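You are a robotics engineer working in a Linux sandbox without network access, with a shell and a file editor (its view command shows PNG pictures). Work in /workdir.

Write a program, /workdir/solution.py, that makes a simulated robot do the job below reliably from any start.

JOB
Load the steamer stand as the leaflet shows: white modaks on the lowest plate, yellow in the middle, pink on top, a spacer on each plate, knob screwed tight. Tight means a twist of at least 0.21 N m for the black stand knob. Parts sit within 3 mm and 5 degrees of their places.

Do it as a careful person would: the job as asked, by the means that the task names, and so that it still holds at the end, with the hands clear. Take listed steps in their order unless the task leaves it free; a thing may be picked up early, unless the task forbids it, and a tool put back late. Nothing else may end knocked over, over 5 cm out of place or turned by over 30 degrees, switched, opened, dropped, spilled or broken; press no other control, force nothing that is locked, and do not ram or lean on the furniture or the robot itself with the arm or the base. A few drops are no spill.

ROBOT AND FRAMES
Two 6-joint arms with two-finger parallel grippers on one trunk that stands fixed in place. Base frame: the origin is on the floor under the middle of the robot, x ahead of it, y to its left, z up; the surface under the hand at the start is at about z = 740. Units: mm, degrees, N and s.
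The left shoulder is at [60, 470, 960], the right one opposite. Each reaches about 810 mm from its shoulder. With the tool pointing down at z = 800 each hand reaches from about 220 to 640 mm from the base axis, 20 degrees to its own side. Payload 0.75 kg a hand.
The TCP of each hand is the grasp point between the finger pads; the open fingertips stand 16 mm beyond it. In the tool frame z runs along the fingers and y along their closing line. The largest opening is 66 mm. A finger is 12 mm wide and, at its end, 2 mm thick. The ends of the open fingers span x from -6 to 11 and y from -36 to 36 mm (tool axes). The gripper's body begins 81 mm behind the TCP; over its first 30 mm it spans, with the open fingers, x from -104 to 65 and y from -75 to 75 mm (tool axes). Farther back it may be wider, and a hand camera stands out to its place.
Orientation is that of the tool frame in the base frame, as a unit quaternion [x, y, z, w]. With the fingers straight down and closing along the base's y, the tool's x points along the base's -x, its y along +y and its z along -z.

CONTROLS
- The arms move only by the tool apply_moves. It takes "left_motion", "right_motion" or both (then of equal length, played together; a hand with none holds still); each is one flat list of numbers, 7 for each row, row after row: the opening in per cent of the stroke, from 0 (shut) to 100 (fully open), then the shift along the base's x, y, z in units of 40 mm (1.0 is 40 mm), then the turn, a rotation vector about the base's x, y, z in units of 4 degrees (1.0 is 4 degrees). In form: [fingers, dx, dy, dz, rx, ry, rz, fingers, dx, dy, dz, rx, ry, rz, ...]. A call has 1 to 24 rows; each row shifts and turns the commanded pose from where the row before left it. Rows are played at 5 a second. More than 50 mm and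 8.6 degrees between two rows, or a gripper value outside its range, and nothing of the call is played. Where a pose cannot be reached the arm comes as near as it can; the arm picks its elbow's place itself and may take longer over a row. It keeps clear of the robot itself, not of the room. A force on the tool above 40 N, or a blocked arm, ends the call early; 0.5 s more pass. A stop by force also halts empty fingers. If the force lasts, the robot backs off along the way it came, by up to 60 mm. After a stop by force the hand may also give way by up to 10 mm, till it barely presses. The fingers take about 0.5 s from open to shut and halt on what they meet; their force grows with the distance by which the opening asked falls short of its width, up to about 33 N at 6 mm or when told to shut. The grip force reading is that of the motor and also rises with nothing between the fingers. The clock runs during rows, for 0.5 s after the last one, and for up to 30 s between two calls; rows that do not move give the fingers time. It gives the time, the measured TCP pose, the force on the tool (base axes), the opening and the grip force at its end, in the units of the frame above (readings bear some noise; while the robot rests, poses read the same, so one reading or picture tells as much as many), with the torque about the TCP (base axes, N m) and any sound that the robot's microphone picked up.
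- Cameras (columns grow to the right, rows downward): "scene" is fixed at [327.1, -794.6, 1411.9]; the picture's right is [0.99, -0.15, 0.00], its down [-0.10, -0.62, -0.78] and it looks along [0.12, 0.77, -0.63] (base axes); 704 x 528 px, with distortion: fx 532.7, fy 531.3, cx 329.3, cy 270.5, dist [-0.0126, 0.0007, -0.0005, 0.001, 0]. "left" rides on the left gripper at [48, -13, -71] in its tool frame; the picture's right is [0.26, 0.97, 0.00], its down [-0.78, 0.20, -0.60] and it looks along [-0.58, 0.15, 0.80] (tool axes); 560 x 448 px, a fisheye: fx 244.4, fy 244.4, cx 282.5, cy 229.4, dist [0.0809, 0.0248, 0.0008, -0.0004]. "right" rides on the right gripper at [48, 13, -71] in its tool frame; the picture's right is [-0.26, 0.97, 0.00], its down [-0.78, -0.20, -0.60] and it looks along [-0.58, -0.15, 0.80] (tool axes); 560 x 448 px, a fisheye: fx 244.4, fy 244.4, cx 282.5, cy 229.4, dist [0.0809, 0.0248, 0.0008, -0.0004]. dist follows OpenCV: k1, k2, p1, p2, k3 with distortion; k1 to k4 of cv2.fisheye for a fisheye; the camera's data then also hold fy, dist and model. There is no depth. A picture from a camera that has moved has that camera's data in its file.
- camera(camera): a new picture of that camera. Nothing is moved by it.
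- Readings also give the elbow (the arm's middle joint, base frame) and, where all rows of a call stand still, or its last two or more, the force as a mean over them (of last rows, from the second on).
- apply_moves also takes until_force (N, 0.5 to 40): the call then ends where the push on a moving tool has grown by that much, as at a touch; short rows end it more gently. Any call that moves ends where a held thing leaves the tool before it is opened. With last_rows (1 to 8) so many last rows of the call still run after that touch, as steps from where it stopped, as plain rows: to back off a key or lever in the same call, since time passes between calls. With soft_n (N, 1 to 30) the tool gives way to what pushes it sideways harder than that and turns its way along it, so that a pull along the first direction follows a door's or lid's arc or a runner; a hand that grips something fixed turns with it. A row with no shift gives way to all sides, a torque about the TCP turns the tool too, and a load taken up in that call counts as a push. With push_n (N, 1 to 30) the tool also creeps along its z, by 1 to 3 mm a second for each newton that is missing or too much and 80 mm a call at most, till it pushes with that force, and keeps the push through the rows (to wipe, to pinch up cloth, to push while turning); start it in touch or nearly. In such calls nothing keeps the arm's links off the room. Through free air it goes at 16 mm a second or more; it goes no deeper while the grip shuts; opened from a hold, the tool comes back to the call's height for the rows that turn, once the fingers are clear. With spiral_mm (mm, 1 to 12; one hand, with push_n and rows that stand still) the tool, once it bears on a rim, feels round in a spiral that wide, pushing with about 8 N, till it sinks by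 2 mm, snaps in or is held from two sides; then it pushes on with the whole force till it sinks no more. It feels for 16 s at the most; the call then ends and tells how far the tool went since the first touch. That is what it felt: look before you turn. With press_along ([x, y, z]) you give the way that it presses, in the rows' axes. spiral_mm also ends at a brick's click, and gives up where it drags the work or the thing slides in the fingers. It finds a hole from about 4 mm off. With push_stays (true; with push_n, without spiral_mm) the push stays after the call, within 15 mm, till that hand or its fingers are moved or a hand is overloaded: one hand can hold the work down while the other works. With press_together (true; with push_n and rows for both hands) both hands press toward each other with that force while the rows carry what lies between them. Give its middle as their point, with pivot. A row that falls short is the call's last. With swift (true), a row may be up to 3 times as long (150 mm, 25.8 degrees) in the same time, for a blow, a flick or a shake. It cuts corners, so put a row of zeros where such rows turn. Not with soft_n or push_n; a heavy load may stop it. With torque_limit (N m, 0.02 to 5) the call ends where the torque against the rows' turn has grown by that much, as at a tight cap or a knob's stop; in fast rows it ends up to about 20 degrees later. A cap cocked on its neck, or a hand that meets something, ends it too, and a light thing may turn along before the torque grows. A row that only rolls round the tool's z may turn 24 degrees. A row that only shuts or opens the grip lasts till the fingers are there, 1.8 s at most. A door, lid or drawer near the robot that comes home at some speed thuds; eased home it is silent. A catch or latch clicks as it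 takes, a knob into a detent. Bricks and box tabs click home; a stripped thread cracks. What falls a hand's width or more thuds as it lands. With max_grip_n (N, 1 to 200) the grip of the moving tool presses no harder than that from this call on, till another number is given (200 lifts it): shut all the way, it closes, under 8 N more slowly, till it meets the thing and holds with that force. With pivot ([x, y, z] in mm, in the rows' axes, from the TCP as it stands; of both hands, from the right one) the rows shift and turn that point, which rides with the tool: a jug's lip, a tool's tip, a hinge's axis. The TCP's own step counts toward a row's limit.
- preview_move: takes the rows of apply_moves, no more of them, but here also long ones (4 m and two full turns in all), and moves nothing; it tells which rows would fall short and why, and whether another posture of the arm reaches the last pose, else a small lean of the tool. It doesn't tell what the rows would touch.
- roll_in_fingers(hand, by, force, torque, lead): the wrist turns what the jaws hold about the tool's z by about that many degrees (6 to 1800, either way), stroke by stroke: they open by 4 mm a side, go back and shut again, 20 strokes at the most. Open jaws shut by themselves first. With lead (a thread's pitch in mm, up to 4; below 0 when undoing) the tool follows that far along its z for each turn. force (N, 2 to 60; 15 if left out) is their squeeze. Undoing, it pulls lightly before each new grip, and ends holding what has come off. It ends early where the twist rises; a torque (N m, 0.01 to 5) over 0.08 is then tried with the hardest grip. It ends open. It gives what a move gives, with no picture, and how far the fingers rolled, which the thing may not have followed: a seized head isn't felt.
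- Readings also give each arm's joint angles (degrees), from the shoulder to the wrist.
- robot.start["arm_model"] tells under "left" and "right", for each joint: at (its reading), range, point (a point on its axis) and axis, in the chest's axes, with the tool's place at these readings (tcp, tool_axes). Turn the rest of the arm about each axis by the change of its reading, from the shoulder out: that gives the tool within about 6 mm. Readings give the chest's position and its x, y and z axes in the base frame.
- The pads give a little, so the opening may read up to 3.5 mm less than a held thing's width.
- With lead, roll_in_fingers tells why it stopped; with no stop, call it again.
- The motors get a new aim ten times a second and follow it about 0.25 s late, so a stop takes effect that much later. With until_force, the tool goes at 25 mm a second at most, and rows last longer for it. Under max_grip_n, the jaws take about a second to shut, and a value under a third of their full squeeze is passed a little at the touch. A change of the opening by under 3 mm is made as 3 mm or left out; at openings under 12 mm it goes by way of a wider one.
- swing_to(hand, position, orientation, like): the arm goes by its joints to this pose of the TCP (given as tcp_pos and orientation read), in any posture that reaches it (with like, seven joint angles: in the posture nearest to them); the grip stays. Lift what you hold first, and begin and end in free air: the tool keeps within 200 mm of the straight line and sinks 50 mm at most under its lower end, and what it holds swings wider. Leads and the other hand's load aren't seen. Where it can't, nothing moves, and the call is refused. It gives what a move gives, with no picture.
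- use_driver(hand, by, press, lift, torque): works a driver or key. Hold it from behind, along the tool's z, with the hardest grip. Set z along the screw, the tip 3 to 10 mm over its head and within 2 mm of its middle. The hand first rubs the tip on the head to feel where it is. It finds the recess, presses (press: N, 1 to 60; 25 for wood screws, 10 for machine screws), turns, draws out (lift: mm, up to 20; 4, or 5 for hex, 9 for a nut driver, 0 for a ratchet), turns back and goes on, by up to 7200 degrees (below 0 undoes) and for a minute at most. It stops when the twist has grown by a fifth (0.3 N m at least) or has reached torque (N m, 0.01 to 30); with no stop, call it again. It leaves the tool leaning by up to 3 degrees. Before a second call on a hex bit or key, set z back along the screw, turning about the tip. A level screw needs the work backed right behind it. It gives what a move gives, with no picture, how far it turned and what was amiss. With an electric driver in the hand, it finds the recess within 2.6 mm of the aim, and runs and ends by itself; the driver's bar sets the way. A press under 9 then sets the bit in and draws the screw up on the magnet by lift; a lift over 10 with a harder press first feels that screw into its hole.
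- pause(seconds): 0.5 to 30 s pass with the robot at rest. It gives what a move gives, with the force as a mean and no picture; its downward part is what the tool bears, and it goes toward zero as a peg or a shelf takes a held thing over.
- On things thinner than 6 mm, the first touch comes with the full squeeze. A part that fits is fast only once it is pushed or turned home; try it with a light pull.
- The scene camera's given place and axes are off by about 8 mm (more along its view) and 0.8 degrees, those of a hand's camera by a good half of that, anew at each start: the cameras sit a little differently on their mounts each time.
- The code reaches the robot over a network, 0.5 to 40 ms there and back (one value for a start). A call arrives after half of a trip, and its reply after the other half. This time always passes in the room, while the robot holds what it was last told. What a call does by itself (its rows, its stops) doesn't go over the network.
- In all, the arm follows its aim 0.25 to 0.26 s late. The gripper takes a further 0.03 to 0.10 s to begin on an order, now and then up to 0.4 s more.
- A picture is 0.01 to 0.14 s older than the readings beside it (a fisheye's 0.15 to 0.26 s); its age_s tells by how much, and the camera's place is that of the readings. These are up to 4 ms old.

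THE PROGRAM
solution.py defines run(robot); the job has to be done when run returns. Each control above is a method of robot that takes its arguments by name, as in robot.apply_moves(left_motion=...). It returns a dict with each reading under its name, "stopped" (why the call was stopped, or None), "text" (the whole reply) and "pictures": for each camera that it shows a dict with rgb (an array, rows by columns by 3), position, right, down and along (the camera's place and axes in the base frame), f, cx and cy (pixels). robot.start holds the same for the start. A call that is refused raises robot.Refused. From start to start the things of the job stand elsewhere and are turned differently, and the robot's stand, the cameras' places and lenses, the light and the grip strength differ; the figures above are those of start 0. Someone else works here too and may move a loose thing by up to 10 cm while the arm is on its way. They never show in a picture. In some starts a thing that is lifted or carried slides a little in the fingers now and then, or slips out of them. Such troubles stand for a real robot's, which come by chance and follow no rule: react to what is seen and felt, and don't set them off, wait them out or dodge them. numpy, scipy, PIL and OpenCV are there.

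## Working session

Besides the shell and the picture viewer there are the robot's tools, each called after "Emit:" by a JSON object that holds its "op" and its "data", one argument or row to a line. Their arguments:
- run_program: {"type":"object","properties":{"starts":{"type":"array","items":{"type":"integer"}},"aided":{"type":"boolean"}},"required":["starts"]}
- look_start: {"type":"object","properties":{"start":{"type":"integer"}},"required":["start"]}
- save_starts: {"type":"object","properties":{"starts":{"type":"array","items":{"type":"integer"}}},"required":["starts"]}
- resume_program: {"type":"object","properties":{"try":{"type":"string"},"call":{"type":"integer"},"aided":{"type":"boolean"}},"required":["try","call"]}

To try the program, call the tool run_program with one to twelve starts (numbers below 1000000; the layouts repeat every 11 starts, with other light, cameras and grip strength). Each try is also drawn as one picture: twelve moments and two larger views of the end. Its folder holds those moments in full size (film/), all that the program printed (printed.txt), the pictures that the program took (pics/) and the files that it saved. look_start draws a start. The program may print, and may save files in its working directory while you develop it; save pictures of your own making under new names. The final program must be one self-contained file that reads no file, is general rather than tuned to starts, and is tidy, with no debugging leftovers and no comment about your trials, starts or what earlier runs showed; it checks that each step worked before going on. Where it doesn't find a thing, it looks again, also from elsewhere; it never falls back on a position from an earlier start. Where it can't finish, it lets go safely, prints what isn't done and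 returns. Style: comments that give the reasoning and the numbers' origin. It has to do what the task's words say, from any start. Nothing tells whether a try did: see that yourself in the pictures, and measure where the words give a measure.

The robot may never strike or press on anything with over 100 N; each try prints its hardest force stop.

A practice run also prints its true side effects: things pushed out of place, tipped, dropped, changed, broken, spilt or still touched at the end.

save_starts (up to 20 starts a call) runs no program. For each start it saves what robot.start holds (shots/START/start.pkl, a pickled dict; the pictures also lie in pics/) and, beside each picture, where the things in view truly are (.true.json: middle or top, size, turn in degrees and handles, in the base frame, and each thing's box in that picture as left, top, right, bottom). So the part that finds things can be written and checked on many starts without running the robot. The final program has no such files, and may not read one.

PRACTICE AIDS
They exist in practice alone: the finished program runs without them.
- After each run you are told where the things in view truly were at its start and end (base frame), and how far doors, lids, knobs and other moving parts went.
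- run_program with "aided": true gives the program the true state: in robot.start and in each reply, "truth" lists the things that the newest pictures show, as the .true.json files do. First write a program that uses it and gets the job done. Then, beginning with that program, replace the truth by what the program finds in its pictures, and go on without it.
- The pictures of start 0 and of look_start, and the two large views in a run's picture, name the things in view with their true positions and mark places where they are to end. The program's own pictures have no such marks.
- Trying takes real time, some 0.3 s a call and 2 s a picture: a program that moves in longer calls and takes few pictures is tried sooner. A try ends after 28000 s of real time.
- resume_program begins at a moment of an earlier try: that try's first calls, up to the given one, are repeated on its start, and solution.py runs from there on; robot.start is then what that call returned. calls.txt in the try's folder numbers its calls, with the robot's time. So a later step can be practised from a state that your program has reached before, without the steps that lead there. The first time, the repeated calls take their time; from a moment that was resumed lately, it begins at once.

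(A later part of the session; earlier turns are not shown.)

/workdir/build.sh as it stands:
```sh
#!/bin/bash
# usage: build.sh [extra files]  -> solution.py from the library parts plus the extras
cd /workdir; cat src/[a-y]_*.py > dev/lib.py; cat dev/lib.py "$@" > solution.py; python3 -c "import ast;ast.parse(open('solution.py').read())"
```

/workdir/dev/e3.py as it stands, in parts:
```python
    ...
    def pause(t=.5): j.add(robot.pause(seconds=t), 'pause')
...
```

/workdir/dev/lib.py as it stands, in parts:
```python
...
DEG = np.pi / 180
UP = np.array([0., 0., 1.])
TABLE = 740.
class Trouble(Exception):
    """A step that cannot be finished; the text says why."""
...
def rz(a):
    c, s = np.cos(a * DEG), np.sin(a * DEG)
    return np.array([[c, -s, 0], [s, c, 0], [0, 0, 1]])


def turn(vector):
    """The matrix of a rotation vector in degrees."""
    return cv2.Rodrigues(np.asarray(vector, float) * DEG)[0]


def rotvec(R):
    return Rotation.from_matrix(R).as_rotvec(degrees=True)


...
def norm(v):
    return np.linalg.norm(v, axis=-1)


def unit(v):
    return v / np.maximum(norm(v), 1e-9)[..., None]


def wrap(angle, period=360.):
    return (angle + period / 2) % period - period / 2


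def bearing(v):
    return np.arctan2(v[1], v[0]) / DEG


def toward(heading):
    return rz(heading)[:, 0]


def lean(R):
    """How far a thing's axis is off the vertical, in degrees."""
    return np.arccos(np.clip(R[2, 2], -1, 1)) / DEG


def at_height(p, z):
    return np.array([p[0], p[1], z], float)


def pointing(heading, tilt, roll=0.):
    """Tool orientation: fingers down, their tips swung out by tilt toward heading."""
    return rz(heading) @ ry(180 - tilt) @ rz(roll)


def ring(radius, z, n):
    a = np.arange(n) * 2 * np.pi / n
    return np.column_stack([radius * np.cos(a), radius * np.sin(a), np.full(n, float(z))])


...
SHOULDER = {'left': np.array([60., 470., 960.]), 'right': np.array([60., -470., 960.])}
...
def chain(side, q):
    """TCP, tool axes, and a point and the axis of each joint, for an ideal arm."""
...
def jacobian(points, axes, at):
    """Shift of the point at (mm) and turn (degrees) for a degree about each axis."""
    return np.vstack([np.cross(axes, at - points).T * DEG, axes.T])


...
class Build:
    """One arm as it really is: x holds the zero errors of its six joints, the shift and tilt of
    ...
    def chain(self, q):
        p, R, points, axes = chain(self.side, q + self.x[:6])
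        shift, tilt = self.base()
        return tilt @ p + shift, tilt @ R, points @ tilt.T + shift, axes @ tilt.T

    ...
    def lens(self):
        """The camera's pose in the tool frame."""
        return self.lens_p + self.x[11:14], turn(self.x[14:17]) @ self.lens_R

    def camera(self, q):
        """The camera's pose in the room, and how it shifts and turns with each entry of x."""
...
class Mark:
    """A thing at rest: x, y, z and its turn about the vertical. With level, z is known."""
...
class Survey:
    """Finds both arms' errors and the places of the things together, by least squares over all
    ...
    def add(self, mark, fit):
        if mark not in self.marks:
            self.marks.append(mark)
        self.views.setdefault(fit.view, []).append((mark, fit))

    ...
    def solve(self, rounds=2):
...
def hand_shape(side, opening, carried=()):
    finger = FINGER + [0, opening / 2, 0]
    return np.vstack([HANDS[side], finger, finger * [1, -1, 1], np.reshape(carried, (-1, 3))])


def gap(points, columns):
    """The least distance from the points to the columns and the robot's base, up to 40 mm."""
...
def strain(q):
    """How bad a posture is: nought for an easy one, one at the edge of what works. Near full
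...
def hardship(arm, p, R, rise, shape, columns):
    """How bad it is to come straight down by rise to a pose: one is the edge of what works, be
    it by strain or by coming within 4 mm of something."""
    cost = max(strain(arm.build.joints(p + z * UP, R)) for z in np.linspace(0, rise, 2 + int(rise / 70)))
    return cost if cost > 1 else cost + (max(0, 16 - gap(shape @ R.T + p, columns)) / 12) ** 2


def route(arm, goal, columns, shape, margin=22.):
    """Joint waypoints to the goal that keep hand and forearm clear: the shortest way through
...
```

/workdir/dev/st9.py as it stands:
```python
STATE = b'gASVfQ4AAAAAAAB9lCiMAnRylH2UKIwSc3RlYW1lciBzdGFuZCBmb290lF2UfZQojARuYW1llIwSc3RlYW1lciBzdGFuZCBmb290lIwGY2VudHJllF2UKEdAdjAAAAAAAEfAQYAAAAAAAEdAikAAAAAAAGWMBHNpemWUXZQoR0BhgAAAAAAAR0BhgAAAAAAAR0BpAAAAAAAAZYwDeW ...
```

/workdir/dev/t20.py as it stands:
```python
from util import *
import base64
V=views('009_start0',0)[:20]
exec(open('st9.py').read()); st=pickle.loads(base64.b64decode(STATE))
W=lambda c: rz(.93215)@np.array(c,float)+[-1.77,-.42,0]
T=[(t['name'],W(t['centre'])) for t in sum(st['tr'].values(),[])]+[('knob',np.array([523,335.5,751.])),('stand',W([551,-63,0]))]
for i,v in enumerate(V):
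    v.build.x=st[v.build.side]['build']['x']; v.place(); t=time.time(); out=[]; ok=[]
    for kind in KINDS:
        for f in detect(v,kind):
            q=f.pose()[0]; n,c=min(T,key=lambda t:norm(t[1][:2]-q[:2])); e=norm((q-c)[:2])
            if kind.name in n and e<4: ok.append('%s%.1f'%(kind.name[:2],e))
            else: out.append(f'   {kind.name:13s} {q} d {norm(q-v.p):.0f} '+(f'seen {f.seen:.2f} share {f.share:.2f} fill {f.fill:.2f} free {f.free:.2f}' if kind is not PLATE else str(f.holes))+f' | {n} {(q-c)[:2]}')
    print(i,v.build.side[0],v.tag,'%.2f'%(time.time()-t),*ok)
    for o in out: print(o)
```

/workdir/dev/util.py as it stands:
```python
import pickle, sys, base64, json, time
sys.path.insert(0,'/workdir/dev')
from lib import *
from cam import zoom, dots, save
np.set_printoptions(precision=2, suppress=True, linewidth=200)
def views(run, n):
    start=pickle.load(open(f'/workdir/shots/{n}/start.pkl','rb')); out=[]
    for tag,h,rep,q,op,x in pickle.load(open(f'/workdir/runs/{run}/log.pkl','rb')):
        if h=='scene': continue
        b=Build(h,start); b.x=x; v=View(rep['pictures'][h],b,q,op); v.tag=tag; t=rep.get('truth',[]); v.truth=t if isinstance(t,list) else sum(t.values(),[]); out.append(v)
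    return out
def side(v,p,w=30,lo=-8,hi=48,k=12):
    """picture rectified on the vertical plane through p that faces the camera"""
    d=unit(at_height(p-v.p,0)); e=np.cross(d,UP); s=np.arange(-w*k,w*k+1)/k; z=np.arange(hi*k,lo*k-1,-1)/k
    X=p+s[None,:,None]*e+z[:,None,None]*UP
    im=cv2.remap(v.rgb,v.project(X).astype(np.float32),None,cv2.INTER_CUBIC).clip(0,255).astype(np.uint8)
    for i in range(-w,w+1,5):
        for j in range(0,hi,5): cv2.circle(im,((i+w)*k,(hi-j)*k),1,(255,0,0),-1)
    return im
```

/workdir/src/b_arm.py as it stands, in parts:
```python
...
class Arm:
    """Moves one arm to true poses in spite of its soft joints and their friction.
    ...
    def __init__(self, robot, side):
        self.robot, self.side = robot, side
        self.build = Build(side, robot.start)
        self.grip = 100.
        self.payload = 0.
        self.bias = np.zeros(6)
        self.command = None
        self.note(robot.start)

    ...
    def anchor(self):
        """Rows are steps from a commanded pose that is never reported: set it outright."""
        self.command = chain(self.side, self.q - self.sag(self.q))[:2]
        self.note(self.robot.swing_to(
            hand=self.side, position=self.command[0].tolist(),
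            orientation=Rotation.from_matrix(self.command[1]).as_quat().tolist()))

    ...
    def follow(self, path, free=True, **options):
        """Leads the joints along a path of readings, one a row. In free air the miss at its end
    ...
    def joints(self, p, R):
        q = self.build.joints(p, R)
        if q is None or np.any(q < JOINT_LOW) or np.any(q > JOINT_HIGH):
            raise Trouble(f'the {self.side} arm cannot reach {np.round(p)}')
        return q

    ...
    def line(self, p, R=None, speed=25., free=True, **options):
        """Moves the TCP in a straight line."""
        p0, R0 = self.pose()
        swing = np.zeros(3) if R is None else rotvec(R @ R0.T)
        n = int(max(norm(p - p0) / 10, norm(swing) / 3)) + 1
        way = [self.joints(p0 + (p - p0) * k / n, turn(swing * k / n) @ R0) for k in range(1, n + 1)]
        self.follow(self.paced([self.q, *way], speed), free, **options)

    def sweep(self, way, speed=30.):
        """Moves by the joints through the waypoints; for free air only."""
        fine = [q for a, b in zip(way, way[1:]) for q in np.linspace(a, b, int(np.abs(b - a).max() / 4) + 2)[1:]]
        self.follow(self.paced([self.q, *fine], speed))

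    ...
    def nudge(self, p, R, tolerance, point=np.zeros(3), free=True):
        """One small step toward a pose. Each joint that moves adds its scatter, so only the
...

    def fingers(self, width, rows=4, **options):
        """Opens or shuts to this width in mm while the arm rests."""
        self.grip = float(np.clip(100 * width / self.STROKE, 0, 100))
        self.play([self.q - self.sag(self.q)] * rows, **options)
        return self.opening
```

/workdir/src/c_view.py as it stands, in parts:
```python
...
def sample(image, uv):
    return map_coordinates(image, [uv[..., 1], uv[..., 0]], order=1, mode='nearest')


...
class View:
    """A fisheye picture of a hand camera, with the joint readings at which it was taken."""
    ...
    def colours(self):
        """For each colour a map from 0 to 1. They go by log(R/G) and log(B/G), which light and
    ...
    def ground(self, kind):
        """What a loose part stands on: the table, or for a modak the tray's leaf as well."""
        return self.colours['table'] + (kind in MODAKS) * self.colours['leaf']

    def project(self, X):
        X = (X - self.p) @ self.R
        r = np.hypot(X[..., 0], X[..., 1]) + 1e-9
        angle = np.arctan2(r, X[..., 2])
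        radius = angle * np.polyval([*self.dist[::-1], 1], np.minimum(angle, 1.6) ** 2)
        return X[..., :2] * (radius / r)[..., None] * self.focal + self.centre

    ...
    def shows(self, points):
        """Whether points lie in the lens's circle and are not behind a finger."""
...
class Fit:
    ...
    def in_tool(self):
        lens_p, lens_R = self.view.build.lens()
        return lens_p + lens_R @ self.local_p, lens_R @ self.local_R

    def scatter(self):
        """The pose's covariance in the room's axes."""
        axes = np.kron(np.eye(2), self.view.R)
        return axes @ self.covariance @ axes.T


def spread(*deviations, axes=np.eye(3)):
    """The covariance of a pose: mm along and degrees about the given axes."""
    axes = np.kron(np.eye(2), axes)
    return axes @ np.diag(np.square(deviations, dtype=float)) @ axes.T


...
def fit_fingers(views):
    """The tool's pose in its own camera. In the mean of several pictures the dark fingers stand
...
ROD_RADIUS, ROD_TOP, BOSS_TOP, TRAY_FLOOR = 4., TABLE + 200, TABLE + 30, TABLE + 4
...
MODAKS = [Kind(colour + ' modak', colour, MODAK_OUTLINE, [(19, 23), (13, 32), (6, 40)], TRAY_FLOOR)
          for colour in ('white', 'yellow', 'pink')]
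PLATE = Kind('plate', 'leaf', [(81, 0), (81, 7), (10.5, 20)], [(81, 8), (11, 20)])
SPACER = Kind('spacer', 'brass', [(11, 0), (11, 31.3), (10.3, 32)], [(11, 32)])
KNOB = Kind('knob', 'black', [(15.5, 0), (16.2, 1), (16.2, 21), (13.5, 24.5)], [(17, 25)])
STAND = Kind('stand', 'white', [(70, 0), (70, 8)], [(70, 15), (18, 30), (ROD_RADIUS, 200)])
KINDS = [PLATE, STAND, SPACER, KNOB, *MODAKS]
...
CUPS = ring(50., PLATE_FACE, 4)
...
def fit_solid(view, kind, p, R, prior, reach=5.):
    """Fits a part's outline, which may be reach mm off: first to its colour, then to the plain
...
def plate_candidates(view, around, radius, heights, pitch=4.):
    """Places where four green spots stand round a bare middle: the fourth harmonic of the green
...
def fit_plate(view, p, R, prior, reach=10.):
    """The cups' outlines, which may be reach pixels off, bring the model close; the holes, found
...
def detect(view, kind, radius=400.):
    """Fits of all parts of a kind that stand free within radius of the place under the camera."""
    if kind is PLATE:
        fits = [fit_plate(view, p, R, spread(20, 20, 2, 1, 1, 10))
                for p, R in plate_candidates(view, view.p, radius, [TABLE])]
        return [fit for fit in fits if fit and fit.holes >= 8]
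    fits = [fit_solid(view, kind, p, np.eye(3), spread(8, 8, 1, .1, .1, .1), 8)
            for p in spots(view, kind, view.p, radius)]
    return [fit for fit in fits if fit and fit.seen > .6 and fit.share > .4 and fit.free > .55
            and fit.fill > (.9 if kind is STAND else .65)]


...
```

View /workdir/v/m.png

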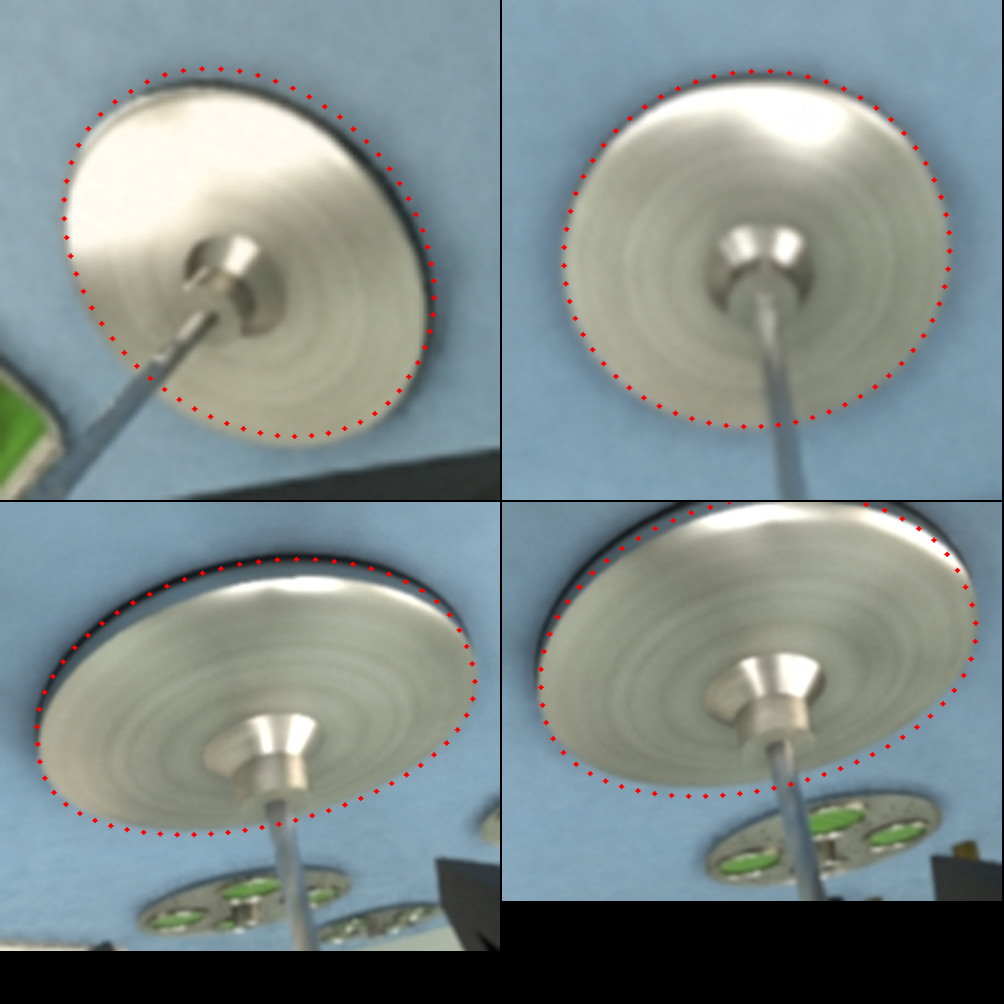

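```bash
cd /workdir; python3 - <<'E'
s=open('src/c_view.py').read()
s=s.replace("[(70, 0), (70, 8)], [(70, 15)","[(69.5, 7.5)], [(70, 15)")
s=s.replace("fit.share > .4 and fit.free > .55","fit.share > .4 and fit.free > .7")
open('src/c_view.py','w').write(s)
s=open('src/b_arm.py').read()
s=s.replace("""        self.payload = 0.
""","""        self.payload = 0.
        self.held = self.hold = None   # the part in the fingers, and its pose in the tool frame
""")
s=s.replace('''    def fingers(self''','''    def sink(self, depth):
        """Goes down by the shoulder alone, so that no other joint adds its scatter."""
        p, _, points, axes = self.build.chain(self.q)
        step, n = np.eye(6)[1] * -depth / jacobian(points, axes, p)[2, 1], int(abs(depth) / 1.5) + 1
        self.follow([self.q + step * k / n for k in range(1, n + 1)], False)

    def look(self):
        return View(self.robot.camera(camera=self.side)['pictures'][self.side], self.build, self.q, self.opening)

    def fingers(self''')
open('src/b_arm.py','w').write(s)
E
cat > src/f_room.py <<'E'


# ------------------------------------------------------- what stands where

class Thing:
    def __init__(self, kind, p, R=np.eye(3)):
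        self.kind, self.p, self.R = kind, p, R

    def columns(self):
        return [[*self.p[:2], radius, self.p[2] + top] for radius, top in self.kind.steps]


def refit(view, kind, p, R, prior, reach):
    """A part's pose from a close view, given one that may be reach mm off; or None."""
    if kind is PLATE:
        fit = fit_plate(view, p, R, prior, np.clip(reach * view.focal[0] / norm(p - view.p), 6, 16))
        return fit if fit and fit.holes >= 5 else None
    fit = fit_solid(view, kind, p, R, prior, reach)
    return fit if fit and fit.seen > .25 and fit.share > .35 and fit.fill > .6 else None


class Room:
    """The two arms and what is known of the things around them."""

    # x, y, heading and tilt of the hand for views from above its half of the table; the first
    # is also where it waits. The right arm's are the mirror image.
    OVERVIEW = [(320, 400, -15, 0), (520, 400, -8, 15), (510, 150, -35, 15), (340, 110, -52, 5)]
    OVERVIEW_HEIGHT = ROD_TOP + 65

    def __init__(self, robot):
        self.left, self.right = self.arms = [Arm(robot, side) for side in SHOULDER]
        self.loose, self.loaded, self.overviews = [], [], []

    def all(self, kind):
        return [thing for thing in self.loose if thing.kind is kind]

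    def columns(self, *without):
        """Till the stand is found, anything may be as high as its rod."""
        unknown = [] if self.all(STAND) else [[0, 0, 2000, ROD_TOP]]
        return unknown + [column for thing in self.loose + self.loaded if thing not in without
                          for column in thing.columns()]

    def shape(self, arm):
        carried = arm.held.kind.underside @ arm.hold[1].T + arm.hold[0] if arm.held else ()
        return hand_shape(arm.side, arm.opening, carried)

    def go(self, arm, p, R, margin=22.):
        arm.sweep(route(arm, arm.joints(p, R), self.columns(), self.shape(arm), margin))

    def go_over(self, arm, x, y, heading, tilt):
        mirror = 1 if arm is self.left else -1
        self.go(arm, np.array([x, mirror * y, self.OVERVIEW_HEIGHT]), pointing(mirror * heading, tilt))

    def park(self, arm):
        self.go_over(arm, *self.OVERVIEW[0])

    def overview(self, arm, shift=(0, 0, 0, 0)):
        views = []
        for place in self.OVERVIEW:
            self.go_over(arm, *np.add(place, shift))
            views.append(arm.look())
        return views

    def note(self, view):
        """Brings the map up to date: drops what the view shows to be gone, adds what it shows."""
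        view.place()
        self.overviews.append(view)
        for thing in list(self.loose):
            inside = thing.p + thing.kind.middle + ring(.6 * thing.kind.radius, 0, 12)
            inside = inside[view.shows(inside)]
            if (len(inside) > 5 and norm((thing.p - view.p)[:2]) < 400
                    and sample(view.ground(thing.kind), view.project(inside)).mean() > .4):
                self.loose.remove(thing)
        stack = [column for thing in self.loaded for column in thing.columns()]
        for kind in KINDS:
            for fit in detect(view, kind):
                p, R = fit.pose()
                clash = [thing for thing in self.loose
                         if norm((thing.p - p)[:2]) < .8 * (thing.kind.radius + kind.radius)]
                if (gap(np.linspace(view.p, p + kind.middle, 40), stack) < 0
                        or any(KINDS.index(thing.kind) < min(KINDS.index(kind), 2) for thing in clash)):
                    continue
                thing = next((thing for thing in clash if thing.kind is kind), Thing(kind, p))
                thing.p, thing.R = at_height(p, kind.floor), rz(bearing(R[:, 0]))
                self.loose = [other for other in self.loose if other not in clash] + [thing]

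    def search(self, arm, shift=(0, 0, 0, 0)):
        for view in self.overview(arm, shift):
            self.note(view)

    def find(self, arm, kind):
        """The loose parts of a kind; if none is known, it is looked for from two sets of places."""
        for shift in (0, 0, 0, 0), (-25, 50, 30, 0):
            if not self.all(kind):
                self.search(arm, shift)
        if not self.all(kind):
            raise Trouble(f'no {kind.name} is in sight')
        return self.all(kind)

    # The readings put a hand centimetres off its true place, so both arms are first calibrated
    # on the plates, whose holes give a full pose in every view.

    def calibrate(self, survey, view):
        view.place()
        known = sum(other.build is view.build for other in survey.views) > 2
        for p, R in plate_candidates(view, view.p, 520, TABLE + np.array([0] if known else [-30, 0, 30])):
            fit = fit_plate(view, p, R, spread(30, 30, 30, 6, 6, 10))
            if fit and fit.holes >= 16:
                p, R = fit.pose()
                near = [mark for mark in survey.marks if norm((mark.p - p)[:2]) < 80]
                survey.add(near[0] if near else Mark(p, bearing(R[:, 0]), TABLE, True), fit)
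        if survey.views:
            survey.solve(3)

    def plate_view(self, arm, plate, distance, heading, tilt, roll):
        """A hand pose that has the plate in view above the fingers, leaning further if need be."""
        lens_p, lens_R = arm.build.lens()
        for more in range(0, 45, 5):
            R = pointing(bearing(plate - SHOULDER[arm.side]) + heading * (1 - more / 50), tilt + more, roll)
            p = plate - (distance + 2 * more) * unit(R @ lens_R @ [0, -.3, 1]) - R @ lens_p
            if strain(arm.build.joints(p, R)) < .8 and gap(self.shape(arm) @ R.T + p, self.columns()) > 35:
                return p, R
        return None

    def survey(self):
        survey, views = Survey([arm.build for arm in self.arms]), []
        for arm in self.arms:
            arm.anchor()
            self.park(arm)
        for arm in self.arms:
            views += self.overview(arm)
            self.park(arm)
            fingers = fit_fingers(views[-4:])
            if fingers:
                survey.fingers[arm.build] = fingers
            for view in views[-4:]:
                self.calibrate(survey, view)
        for view in views:
            self.note(view)
        if not survey.marks:
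            raise Trouble('no plate is in sight')
        for arm in self.arms:
            plates = sorted((mark.p for mark in survey.marks), key=lambda p: norm(p - SHOULDER[arm.side]))
            wanted = [(plates[0], *pose) for pose in ((230, 0, 10, 0), (220, 35, 35, 0), (220, -35, 35, 0),
                                                      (240, 0, 15, 90), (240, 0, 15, -90), (240, 0, 20, 150))]
            wanted += [(plate, 200, 0, 30, 0) for plate in plates[1:] if arm is self.left]
            for pose in filter(None, (self.plate_view(arm, *wish) for wish in wanted)):
                self.go(arm, *pose, 35)
                views.append(arm.look())
                self.calibrate(survey, views[-1])
            self.park(arm)
        self.loose, self.overviews = [], []
        for view in views:
            self.note(view)
        return survey
E
cat > src/g_job.py <<'E'


# ------------------------------------------------------------------- the job

class Grip:
    """How a part is taken: the place on its axis at height waist comes to the point pad of the
    tool, with the jaws that far open; shut with that force, they then read about width."""

    def __init__(self, waist, pad, opening, width, force, weight):
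        self.waist, self.pad = waist * UP, np.array(pad, float)
        self.opening, self.width, self.force, self.weight = opening, width, force, weight

    def tcp(self, p, R):
        return p + self.waist - R @ self.pad


# Hub and spacer are gripped from the side, at a slant that leaves the rod free above them. A
# modak dents from 7 N on. The knob has to lie on the tool's axis to be turned.
SLANT = 52.
GRIPS = {PLATE: Grip(14, (5.9, 0, 7.1), 38, 21, 200, .1), SPACER: Grip(15, (5.9, 0, 7.1), 40, 21, 200, .06),
         KNOB: Grip(11, (0, 0, 10), 50, 32, 200, .02),
         **{kind: Grip(15, (3.5, 0, 10.5), 54, 36, 4, .03) for kind in MODAKS}}

# Where both arms reach all they need to: the left one the rod's top, upright, and the right one
# the far cups, which it does best when they lie to both sides of its line to the rod.
WORKPLACE = np.array([310., -8., TABLE])
CUP_YAW = bearing(WORKPLACE - SHOULDER['right']) + 50
HOVER = 48.   # a carried part clears the modaks' tips


def from_segment(p, a, b):
    return norm((p - a - np.clip((p - a) @ (b - a) / max((b - a) @ (b - a), 1), 0, 1) * (b - a))[:2])


class Job(Room):

    def ways(self, arm, kind, p, tilts, headings=range(0, 360, 10), rise=HOVER, without=(), opening=None):
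        """(hardship, heading, tilt) of each workable way to hold a part at p, the easiest first."""
        grip, found = GRIPS[kind], []
        shape, columns = hand_shape(arm.side, opening or grip.opening), self.columns(*without)
        for heading, tilt in itertools.product(headings, tilts):
            R = pointing(heading, tilt)
            cost = hardship(arm, grip.tcp(p, R), R, rise, shape, columns)
            if cost < 1:
                found.append((cost + .02 * abs(wrap(heading - bearing(p - SHOULDER[arm.side]))) / 90, heading, tilt))
        return sorted(found)

    def side_ways(self, thing):
        """The hub grips best on its flats, which lie every 30 degrees from between the cups."""
        headings = bearing(thing.R[:, 0]) + np.arange(15, 375, 30 if thing.kind is PLATE else 10)
        return self.ways(self.left, thing.kind, thing.p, [0 if thing.kind is KNOB else SLANT], headings,
                         without=[thing])

    # ---- taking and setting down

    def sight(self, arm, thing, off):
        """Looks at a part that stands within off mm of where it is thought to be."""
        view = arm.look()
        fit = refit(view, thing.kind, thing.p, thing.R, spread(off, off, 1.5, .5, .5, 3), off + 3)
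        if not fit:
            raise Trouble(f'the {thing.kind.name} is not where it was')
        thing.p, thing.R = fit.pose()
        return view

    def check_hold(self, arm, off=1.):
        """Measures how the part lies in the fingers now."""
        view, (p, R), kind = arm.look(), arm.pose(), arm.held.kind
        fit = refit(view, kind, p + R @ arm.hold[0], R @ arm.hold[1], spread(off, .3, off, 1, 2, 2, axes=R), 5)
        if not fit or arm.opening < GRIPS[kind].width - 6:
            raise Trouble(f'the {kind.name} is not in the fingers as it should be')
        arm.hold = fit.in_tool()
        return view

    def holding(self, arm, p, R):
        """The tool pose near R at which the held part stands upright at p."""
        R = turn(np.cross(R @ arm.hold[1][:, 2], UP) / DEG) @ R
        return p - R @ arm.hold[0], R

    def take(self, arm, thing, R):
        grip = GRIPS[thing.kind]
        arm.fingers(grip.opening, 3, max_grip_n=200)
        self.go(arm, grip.tcp(thing.p, R) + HOVER * UP, R)
        self.sight(arm, thing, 6)
        arm.line(grip.tcp(thing.p, R) + 5 * UP, R, 15)
        for _ in range(3):
            arm.settle(grip.tcp(thing.p, R), R, (1.2, 1.2, 1.2, 2.5), grip.pad, 4)
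            self.sight(arm, thing, 1.5)
            miss = arm.miss(grip.tcp(thing.p, R), R, grip.pad)
            if norm(miss[:2]) < 2 and abs(miss[2]) < 2:
                break
        else:
            raise Trouble(f'the hand does not get to the {thing.kind.name}')
        if abs(arm.fingers(0, 7, max_grip_n=grip.force) - grip.width) > 5:
            raise Trouble(f'the fingers did not shut on the {thing.kind.name}')
        p, R = arm.pose()
        arm.held, arm.hold, arm.payload = thing, ((thing.p - p) @ R * [1, 0, 1], R.T @ thing.R), grip.weight
        (self.loose if thing in self.loose else self.loaded).remove(thing)
        arm.line(p + HOVER * UP, R, 15)
        self.check_hold(arm)

    def let_go(self, arm, where, opening):
        thing, (p, R) = arm.held, arm.pose()
        thing.p, thing.R = p + R @ arm.hold[0], R @ arm.hold[1]
        where.append(thing)
        arm.held, arm.payload = None, 0.
        arm.fingers(opening, 5)
        return thing

    def free_place(self, arm, kind, near, keep_clear):
        """The bare place on the table that is nearest to near and easy to reach."""
        places = [np.array([x, y, TABLE]) for x in range(300, 760, 20) for y in range(-560, 580, 20)]
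        for p in sorted(places, key=lambda p: norm(p - near)):
            if (norm((p - SHOULDER[arm.side])[:2]) < 640 and keep_clear(p, kind)
                    and all(norm((p - other.p)[:2]) > kind.radius + other.kind.radius + 14 for other in self.loose)):
                rim = p + ring(kind.radius + 8, 0, 24)
                bare = np.any([view.shows(rim) & (sample(view.colours['table'], view.project(rim)) > .5)
                               for view in self.overviews], 0)
                if np.all(bare | (norm((rim - near)[:, :2]) < kind.radius + 15)):
                    yield p

    def set_aside(self, arm, near, keep_clear):
        kind = arm.held.kind
        for p in self.free_place(arm, kind, near, keep_clear):
            ways = self.ways(arm, kind, p, [0 if kind is KNOB else SLANT])
            if ways and ways[0][0] < .3:
                break
        else:
            raise Trouble(f'there is no free place for the {kind.name}')
        R = pointing(*ways[0][1:])
        self.go(arm, *self.holding(arm, p + HOVER * UP, R))
        self.check_hold(arm)
        arm.line(*self.holding(arm, p + 4 * UP, R), 15)
        arm.sink((arm.pose()[0] - self.holding(arm, p, R)[0])[2] + 2)
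        thing = self.let_go(arm, self.loose, GRIPS[kind].opening)
        arm.line(arm.pose()[0] + HOVER * UP)
        self.sight(arm, thing, 3)

    # ---- the stand

    def bring_stand(self):
        """Clears its way, then slides the stand by its rod to where both arms reach it."""
        arm, stand = self.right, self.find(self.right, STAND)[0]

        def keep_clear(p, kind):
            return (from_segment(p, stand.p, WORKPLACE) > STAND.radius + kind.radius + 12
                    and norm((p - WORKPLACE)[:2]) > PLATE.radius + kind.radius + 25)

        for thing in [thing for thing in self.loose if thing.kind in (PLATE, SPACER, KNOB)]:
            if not keep_clear(thing.p, thing.kind):
                ways, was = self.side_ways(thing), thing.p
                if not ways:
                    raise Trouble(f'the {thing.kind.name} is out of reach')
                self.take(self.left, thing, pointing(*ways[0][1:]))
                self.set_aside(self.left, was, keep_clear)
                self.park(self.left)

        def pose(p, swing, back=0.):
            heading = bearing(p - SHOULDER['right']) + swing
            return at_height(p, BOSS_TOP + 32) - (back + 2) * toward(heading), pointing(heading, SLANT)

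        shape, columns = hand_shape('right', 66), self.columns(stand)
        swing = min(range(-60, 61, 5), key=lambda swing: max(
            hardship(arm, *pose(p, swing, back), 0, shape, columns)
            for p in np.linspace(stand.p, WORKPLACE, 6) for back in (0, 50)))
        arm.fingers(66, 3, max_grip_n=200)
        p, R = pose(stand.p, swing, 50)
        self.go(arm, p + 50 * UP, R)
        self.sight(arm, stand, 6)
        arm.line(*pose(stand.p, swing, 50))
        arm.line(*pose(stand.p, swing), 15)
        if abs(arm.fingers(0, 6) - 2 * ROD_RADIUS) > 3:
            raise Trouble('the fingers did not shut on the rod')
        # The hand trails its aim under the foot's friction; what is missing is added next time.
        rod, lead = np.array([-2 * np.cos(SLANT * DEG), 0, 2 * np.sin(SLANT * DEG)]), np.zeros(3)
        for _ in range(4):
            p, R = pose(WORKPLACE + lead, swing)
            arm.line(p, R, 8, free=False)
            p, R = arm.pose()
            stand.p = at_height(p + R @ rod, TABLE)
            lead = WORKPLACE + lead - stand.p
            if norm(WORKPLACE - stand.p) < 7:
                break
        arm.fingers(66)
        arm.line(pose(stand.p, swing, 50)[0] + 50 * UP)
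        self.sight(arm, stand, 6)
        self.park(arm)

    def seat(self):
        """The height at which the next part comes to rest on the rod."""
        return BOSS_TOP + sum(thing.kind.height for thing in self.loaded if thing.kind not in MODAKS)

    def locate_rod(self, R):
        """Where the rod stands, from views to both sides of it with the hand turned as for threading."""
        arm, stand, ahead, sights = self.left, self.all(STAND)[0], unit(at_height(R[:, 2], 0)), []
        for side, back in (35, 10), (0, 10), (-35, 10), (-20, 30), (20, 30):
            self.go(arm, at_height(stand.p, ROD_TOP + 35) + side * np.cross(UP, ahead) - back * ahead, R, 15)
            sights += filter(None, [sight_rod(arm.look(), stand.p, max(self.seat() + 3, ROD_TOP - 80))])
            if len(sights) >= 3:
                normals, offsets = map(np.array, zip(*sights))
                place = np.linalg.lstsq(normals, offsets, rcond=None)[0]
                if np.abs(normals @ place - offsets).max() < .6:
                    stand.p = at_height(place, TABLE)
                    return stand.p
        raise Trouble('the rod is not where it was')

    def thread(self, kind):
        """Puts a plate or a spacer on the rod."""
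        arm, seat, options = self.left, self.seat(), []
        self.find(arm, kind)
        stand = self.find(arm, STAND)[0]
        downs = self.ways(arm, kind, at_height(stand.p, seat), [SLANT], range(0, 360, 5), ROD_TOP + 25 - seat,
                          [stand] + [thing for thing in self.loaded if thing.kind not in MODAKS])
        for thing in self.all(kind):
            for (cost, heading, _), (more, final, _) in itertools.product(self.side_ways(thing), downs):
                askew = wrap(bearing(thing.R[:, 0]) + final - heading - CUP_YAW, 90) if kind is PLATE else 0
                options.append((cost + more + (askew / 12) ** 2 + norm(thing.p - stand.p) / 1000,
                                thing, pointing(heading, SLANT), pointing(final, SLANT)))
        if not options:
            raise Trouble(f'no {kind.name} is within reach')
        _, thing, up, R = min(options, key=lambda option: option[0])
        rod = self.locate_rod(R)
        self.take(arm, thing, up)

        def at(z):
            return self.holding(arm, at_height(rod, z), R)

        def height():
            p, R = arm.pose()
            return (p + R @ arm.hold[0])[2]

        self.go(arm, *at(ROD_TOP + 25))
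        for _ in range(4):
            self.check_hold(arm)
            arm.line(*at(ROD_TOP + 4), 8)
            arm.settle(*at(ROD_TOP + 3.5), (.4, 1.5, .8, 3), arm.hold[0], 14)
            arm.sink(9)
            arm.sink(9)
            if height() < ROD_TOP - 9:
                break
            arm.sink(height() - ROD_TOP - 15)
        else:
            raise Trouble(f'the {kind.name} does not go on the rod')
        arm.line(*at(max(ROD_TOP - 60, seat + 4)), 10, free=False)
        self.check_hold(arm)
        arm.line(*at(seat + 4), 12, free=False)
        arm.line(*at(seat - 4), 4, free=False)
        if height() > seat + 2.5:
            raise Trouble(f'the {kind.name} sticks on the rod')
        self.let_go(arm, self.loaded, GRIPS[kind].opening)
        arm.line(arm.pose()[0] - 50 * R[:, 2] + 20 * UP, R)
        self.sight(arm, thing, 2)
        if norm(thing.p - at_height(rod, seat)) > 3:
            raise Trouble(f'the {kind.name} does not sit on the rod')

    # ---- modaks

    def fill(self, kind):
        """Puts a modak in one empty cup of the top plate, the far cups first."""
        arm, plate = self.right, [thing for thing in self.loaded if thing.kind is PLATE][-1]
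        below = [thing for thing in self.loaded if thing.kind is PLATE or thing.p[2] < plate.p[2]]
        cups = [cup for cup in CUPS
                if all(norm(thing.p - plate.p - plate.R @ cup) > 20 for thing in self.loaded if thing.kind is kind)]
        cup = max(cups, key=lambda cup: norm(plate.p + plate.R @ cup - SHOULDER['right']))
        downs = {tilt: self.ways(arm, kind, plate.p + plate.R @ cup, [tilt], range(0, 360, 6), without=below, opening=47)
                 for tilt in (-10, 0, 10, 20, 30, 40)}
        options = [(up[0] + down[0][0] - norm(thing.p - SHOULDER['right']) / 2000, thing, up, down[0])
                   for thing in self.find(arm, kind) for tilt, down in downs.items() if down
                   for up in self.ways(arm, kind, thing.p, [tilt], without=[thing])[:1]]
        if not options:
            raise Trouble(f'no {kind.name} is within reach')
        _, thing, up, down = min(options, key=lambda option: option[0])
        self.take(arm, thing, pointing(*up[1:]))
        R = pointing(*down[1:])

        def at(rise):
            return self.holding(arm, plate.p + plate.R @ cup + rise * UP, R)

        def see_plate(view, off):
            fit = refit(view, PLATE, plate.p, plate.R, spread(off, off, off, .7, .7, off), off + 3)
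            if not fit:
                raise Trouble('the plate is not where it was')
            plate.p, plate.R = fit.pose()

        self.go(arm, *at(HOVER), 15)
        see_plate(self.check_hold(arm), 4)
        arm.line(*at(6), 12)
        see_plate(self.check_hold(arm), 1.5)
        arm.settle(*at(2.5), (.7, 1.2, 1.5, 3), arm.hold[0], 6)
        arm.nudge(*at(0), (.7, 1.2, 1.5, 3), arm.hold[0], False)
        self.let_go(arm, self.loaded, 47)
        arm.line(arm.pose()[0] + HOVER * UP, R, 15)
        see_plate(self.sight(arm, thing, 2), 2)
        return (thing.p - plate.p) @ plate.R - cup
E
cat > dev/z_dev.py <<'E'


# ================================================================= development only
import pickle, base64, sys, time, traceback, zlib
np.set_printoptions(precision=1, suppress=True, linewidth=220)
class Dev:
    log, calls, clock, truth, gauge, job, fits = [], 0, 0, [], None, None, []
class Proxy:
    def __init__(s, r): s.r, s.start, s.Refused = r, r.start, r.Refused
    def __getattr__(s, name):
        def call(**k):
            Dev.calls += 1
            rep = getattr(s.r, name)(**k); Dev.clock = rep.get('clock', Dev.clock); Dev.last = rep
            if 'truth' in rep: t = rep['truth']; Dev.truth = t if isinstance(t, list) else sum(t.values(), [])
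            if rep.get('stopped') or name in ('roll_in_fingers',): say('  !!', name, rep.get('stopped'), [l for l in rep['text'].split('\n') if not l.startswith(('left', 'right', 'chest', 'clock', 'truth'))][:6])
            return rep
        return call
def say(*a): print(f'[{Dev.calls} {Dev.clock:.0f}s]', *a)
def caller(n=2):
    f = sys._getframe(n); out = []
    while f and len(out) < 2:
        if f.f_code.co_name not in ('wrapped', '<listcomp>', 'refit_'): out.append(f.f_code.co_name)
        f = f.f_back
    return '<'.join(out)
def true_near(kind, p):
    if Dev.gauge is None or not Dev.truth: return ''
    w = 'foot' if kind is STAND else kind.name
    T = [(rz(Dev.gauge[0]) @ np.array(t['centre'], float) + Dev.gauge[1] - UP * t['size'][2] / 2, t) for t in Dev.truth if w in t['name']]
    if not T: return ''
    c, t = min(T, key=lambda ct: norm(ct[0] - p)); return f'| est-true {p - c} tilt {t.get("tilt")}'
_look = Arm.look
def look(s):
    v = _look(s); v.n = Dev.calls; pic = dict(Dev.last['pictures'][s.side]); pic['rgb'] = None
    Dev.log.append(dict(n=v.n, tag=caller(), side=s.side, pic=pic, q=s.q.copy(), opening=s.opening, build=dict(s.build.__dict__, x=s.build.x.copy()), truth=Dev.truth)); return v
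Arm.look = look
_refit = refit
def refit_(view, kind, p, R, prior, reach):
    f = _refit(view, kind, p, R, prior, reach); Dev.fits.append((view.n, kind.name, p, R, prior, reach, caller()))
    if not f: say('  ', caller(), kind.name, 'NO FIT', p, true_near(kind, p)); return f
    q, Q = f.pose(); d = np.r_[q - p, rotvec(Q @ R.T)]
    say('  ', caller(), kind.name, q, 'lean %.1f' % lean(Q), 'd', d, f'holes {f.holes}' if kind is PLATE else f'seen {f.seen:.2f} share {f.share:.2f} fill {f.fill:.2f}', *(['hold', f.in_tool()[0]] if 'hold' in caller() else []), true_near(kind, q)); return f
refit = refit_
_settle = Arm.settle
def settle(s, p, R, tolerance=(.7, 1.5, 1., 2.), point=np.zeros(3), tries=8):
    n = Dev.calls; ok = _settle(s, p, R, tolerance, point, tries); say('   settle', ok, Dev.calls - n, s.miss(p, R, point)); return ok
Arm.settle = settle
_sink = Arm.sink
def sink(s, d):
    z = s.pose()[0][2]; _sink(s, d); say('   sink %.1f: %.1f' % (d, z - s.pose()[0][2]), 'F', s.reply[s.side + '_contact_force'])
Arm.sink = sink
_fingers = Arm.fingers
def fingers(s, width, *a, **k):
    w = _fingers(s, width, *a, **k)
    if width == 0: say('   shut', w, s.reply[s.side + '_gripper_force'], 'q', s.q.round())
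    return w
Arm.fingers = fingers
_sight_rod = sight_rod
def sight_rod(view, p, low, *a):
    r = _sight_rod(view, p, low, *a); say('   rod', None if r is None else '%.2f at %.0f' % (r[1] - r[0] @ p[:2], bearing(r[0]))); return r
def traced(name):
    f = getattr(Job, name)
    def wrapped(s, *a, **k):
        say(name, *[getattr(x, 'name', None) or getattr(x, 'side', None) or (f'{x.kind.name} {x.p}' if isinstance(x, Thing) else ('h%.0f t%.0f' % (bearing(np.cross(x[:, 1], UP)), 180 - lean(x)) if np.shape(x) == (3, 3) else '')) for x in a])
        r = f(s, *a, **k)
        if isinstance(r, np.ndarray): say(' ->', name, r)
        return r
    setattr(Job, name, wrapped)
for name in 'bring_stand thread fill take set_aside locate_rod search screw_knob recover'.split():
    if hasattr(Job, name): traced(name)
def show_map(job):
    for kind in KINDS: say('map', kind.name, len(job.all(kind)), *[t.p[:2].round() for t in job.all(kind)])
def set_gauge(job, truth):
    M = np.array([t.p[:2] for t in job.all(PLATE)]); P = [t['centre'] for t in truth if 'plate' in t['name']]
    if len(M) < 2 or not P: return
    T = np.array([min(P, key=lambda c: norm(m - c[:2]))[:2] for m in M], float); a, b = T - T.mean(0), M - M.mean(0)
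    ang = np.degrees(np.arctan2((a[:, 0] * b[:, 1] - a[:, 1] * b[:, 0]).sum(), (a * b).sum())); Dev.gauge = (ang, np.r_[M.mean(0), 0] - rz(ang) @ np.r_[T.mean(0), 0]); say('gauge %.2f' % ang, Dev.gauge[1])
def checkpoint(job, step):
    pack = lambda t: t and (t.kind.name, t.p, t.R)
    st = dict(step=step, calls=Dev.calls, gauge=Dev.gauge, loose=[pack(t) for t in job.loose], loaded=[pack(t) for t in job.loaded],
              arms=[dict({k: v for k, v in a.__dict__.items() if k not in ('robot', 'reply', 'build', 'held')}, build=a.build.__dict__, held=pack(a.held)) for a in job.arms])
    open(f'state_{step}.py', 'w').write('STATE = %r\n' % base64.b64encode(pickle.dumps(st))); say('CHECKPOINT', step)
def restore(robot, text):
    st = pickle.loads(base64.b64decode(text)); K = {k.name: k for k in KINDS}; un = lambda t: t and Thing(K[t[0]], t[1], t[2])
    job = Job.__new__(Job); job.loose, job.loaded, job.overviews, job.arms = [un(t) for t in st['loose']], [un(t) for t in st['loaded']], [], []
    Dev.calls, Dev.gauge = st['calls'], st['gauge']; rep = robot.pause(seconds=.5)
    for d in st['arms']:
        a = Arm.__new__(Arm); a.__dict__.update(d); a.robot = robot; a.build = Build.__new__(Build); a.build.__dict__.update(d['build']); a.held = un(d['held']); a.note(rep); job.arms.append(a)
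    job.left, job.right = job.arms; return job, st['step']
def dev_save(): pickle.dump(dict(log=Dev.log, fits=Dev.fits), open('log.pkl', 'wb'))
E
cat > dev/e9.py <<'E'
def run(robot):
    robot = Proxy(robot); job, first = restore(robot, STATE) if 'STATE' in globals() else (Job(robot), 0)
    def survey():
        S = job.survey(); show_map(job); set_gauge(job, sum((e['truth'] for e in Dev.log), []))
        say('chi', np.percentile([f.chi for L in S.views.values() for m, f in L], [50, 75, 90, 100]), len(S.marks), [a.build in S.fingers for a in job.arms])
    steps = [survey, job.bring_stand]
    for kind in MODAKS: steps += [lambda: job.thread(PLATE), lambda: job.thread(SPACER), lambda: job.park(job.left)] + [lambda kind=kind: job.fill(kind)] * 4 + [lambda: job.park(job.right)]
    try:
        for k, step in list(enumerate(steps))[first:LAST]:
            step(); checkpoint(job, k + 1)
    except Exception: traceback.print_exc(file=sys.stdout); robot.camera(camera='scene')
    finally: dev_save()
LAST = 10
E
./build.sh dev/z_dev.py dev/e9.py; cd dev; python3 t20.py | grep -v "^[0-9]"
```

```text
   stand         [553.53 -56.73 740.15] d 428 seen 0.88 share 0.86 fill 0.99 free 0.95 | stand [ 3.35 -2.28]
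   white modak   [606.27 406.89 744.26] d 446 seen 1.00 share 0.48 fill 0.89 free 0.74 | steamer plate [-66.75  20.28]
   white modak   [691.74 325.08 744.17] d 235 seen 0.83 share 0.43 fill 0.74 free 0.72 | steamer plate [ 18.72 -61.52]
   pink modak    [ 368.48 -363.41  743.99] d 353 seen 1.00 share 0.66 fill 0.98 free 1.00 | white modak [ 20.41 -68.64]
   spacer        [499.19 406.15 740.6 ] d 461 seen 1.00 share 0.77 fill 0.66 free 1.00 | brass spacer [1.44 4.39]
   knob          [524.13 341.13 740.45] d 420 seen 1.00 share 0.89 fill 0.96 free 1.00 | knob [1.13 5.63]
   knob          [525.03 342.59 739.67] d 422 seen 1.00 share 0.91 fill 0.96 free 1.00 | knob [2.03 7.09]
```

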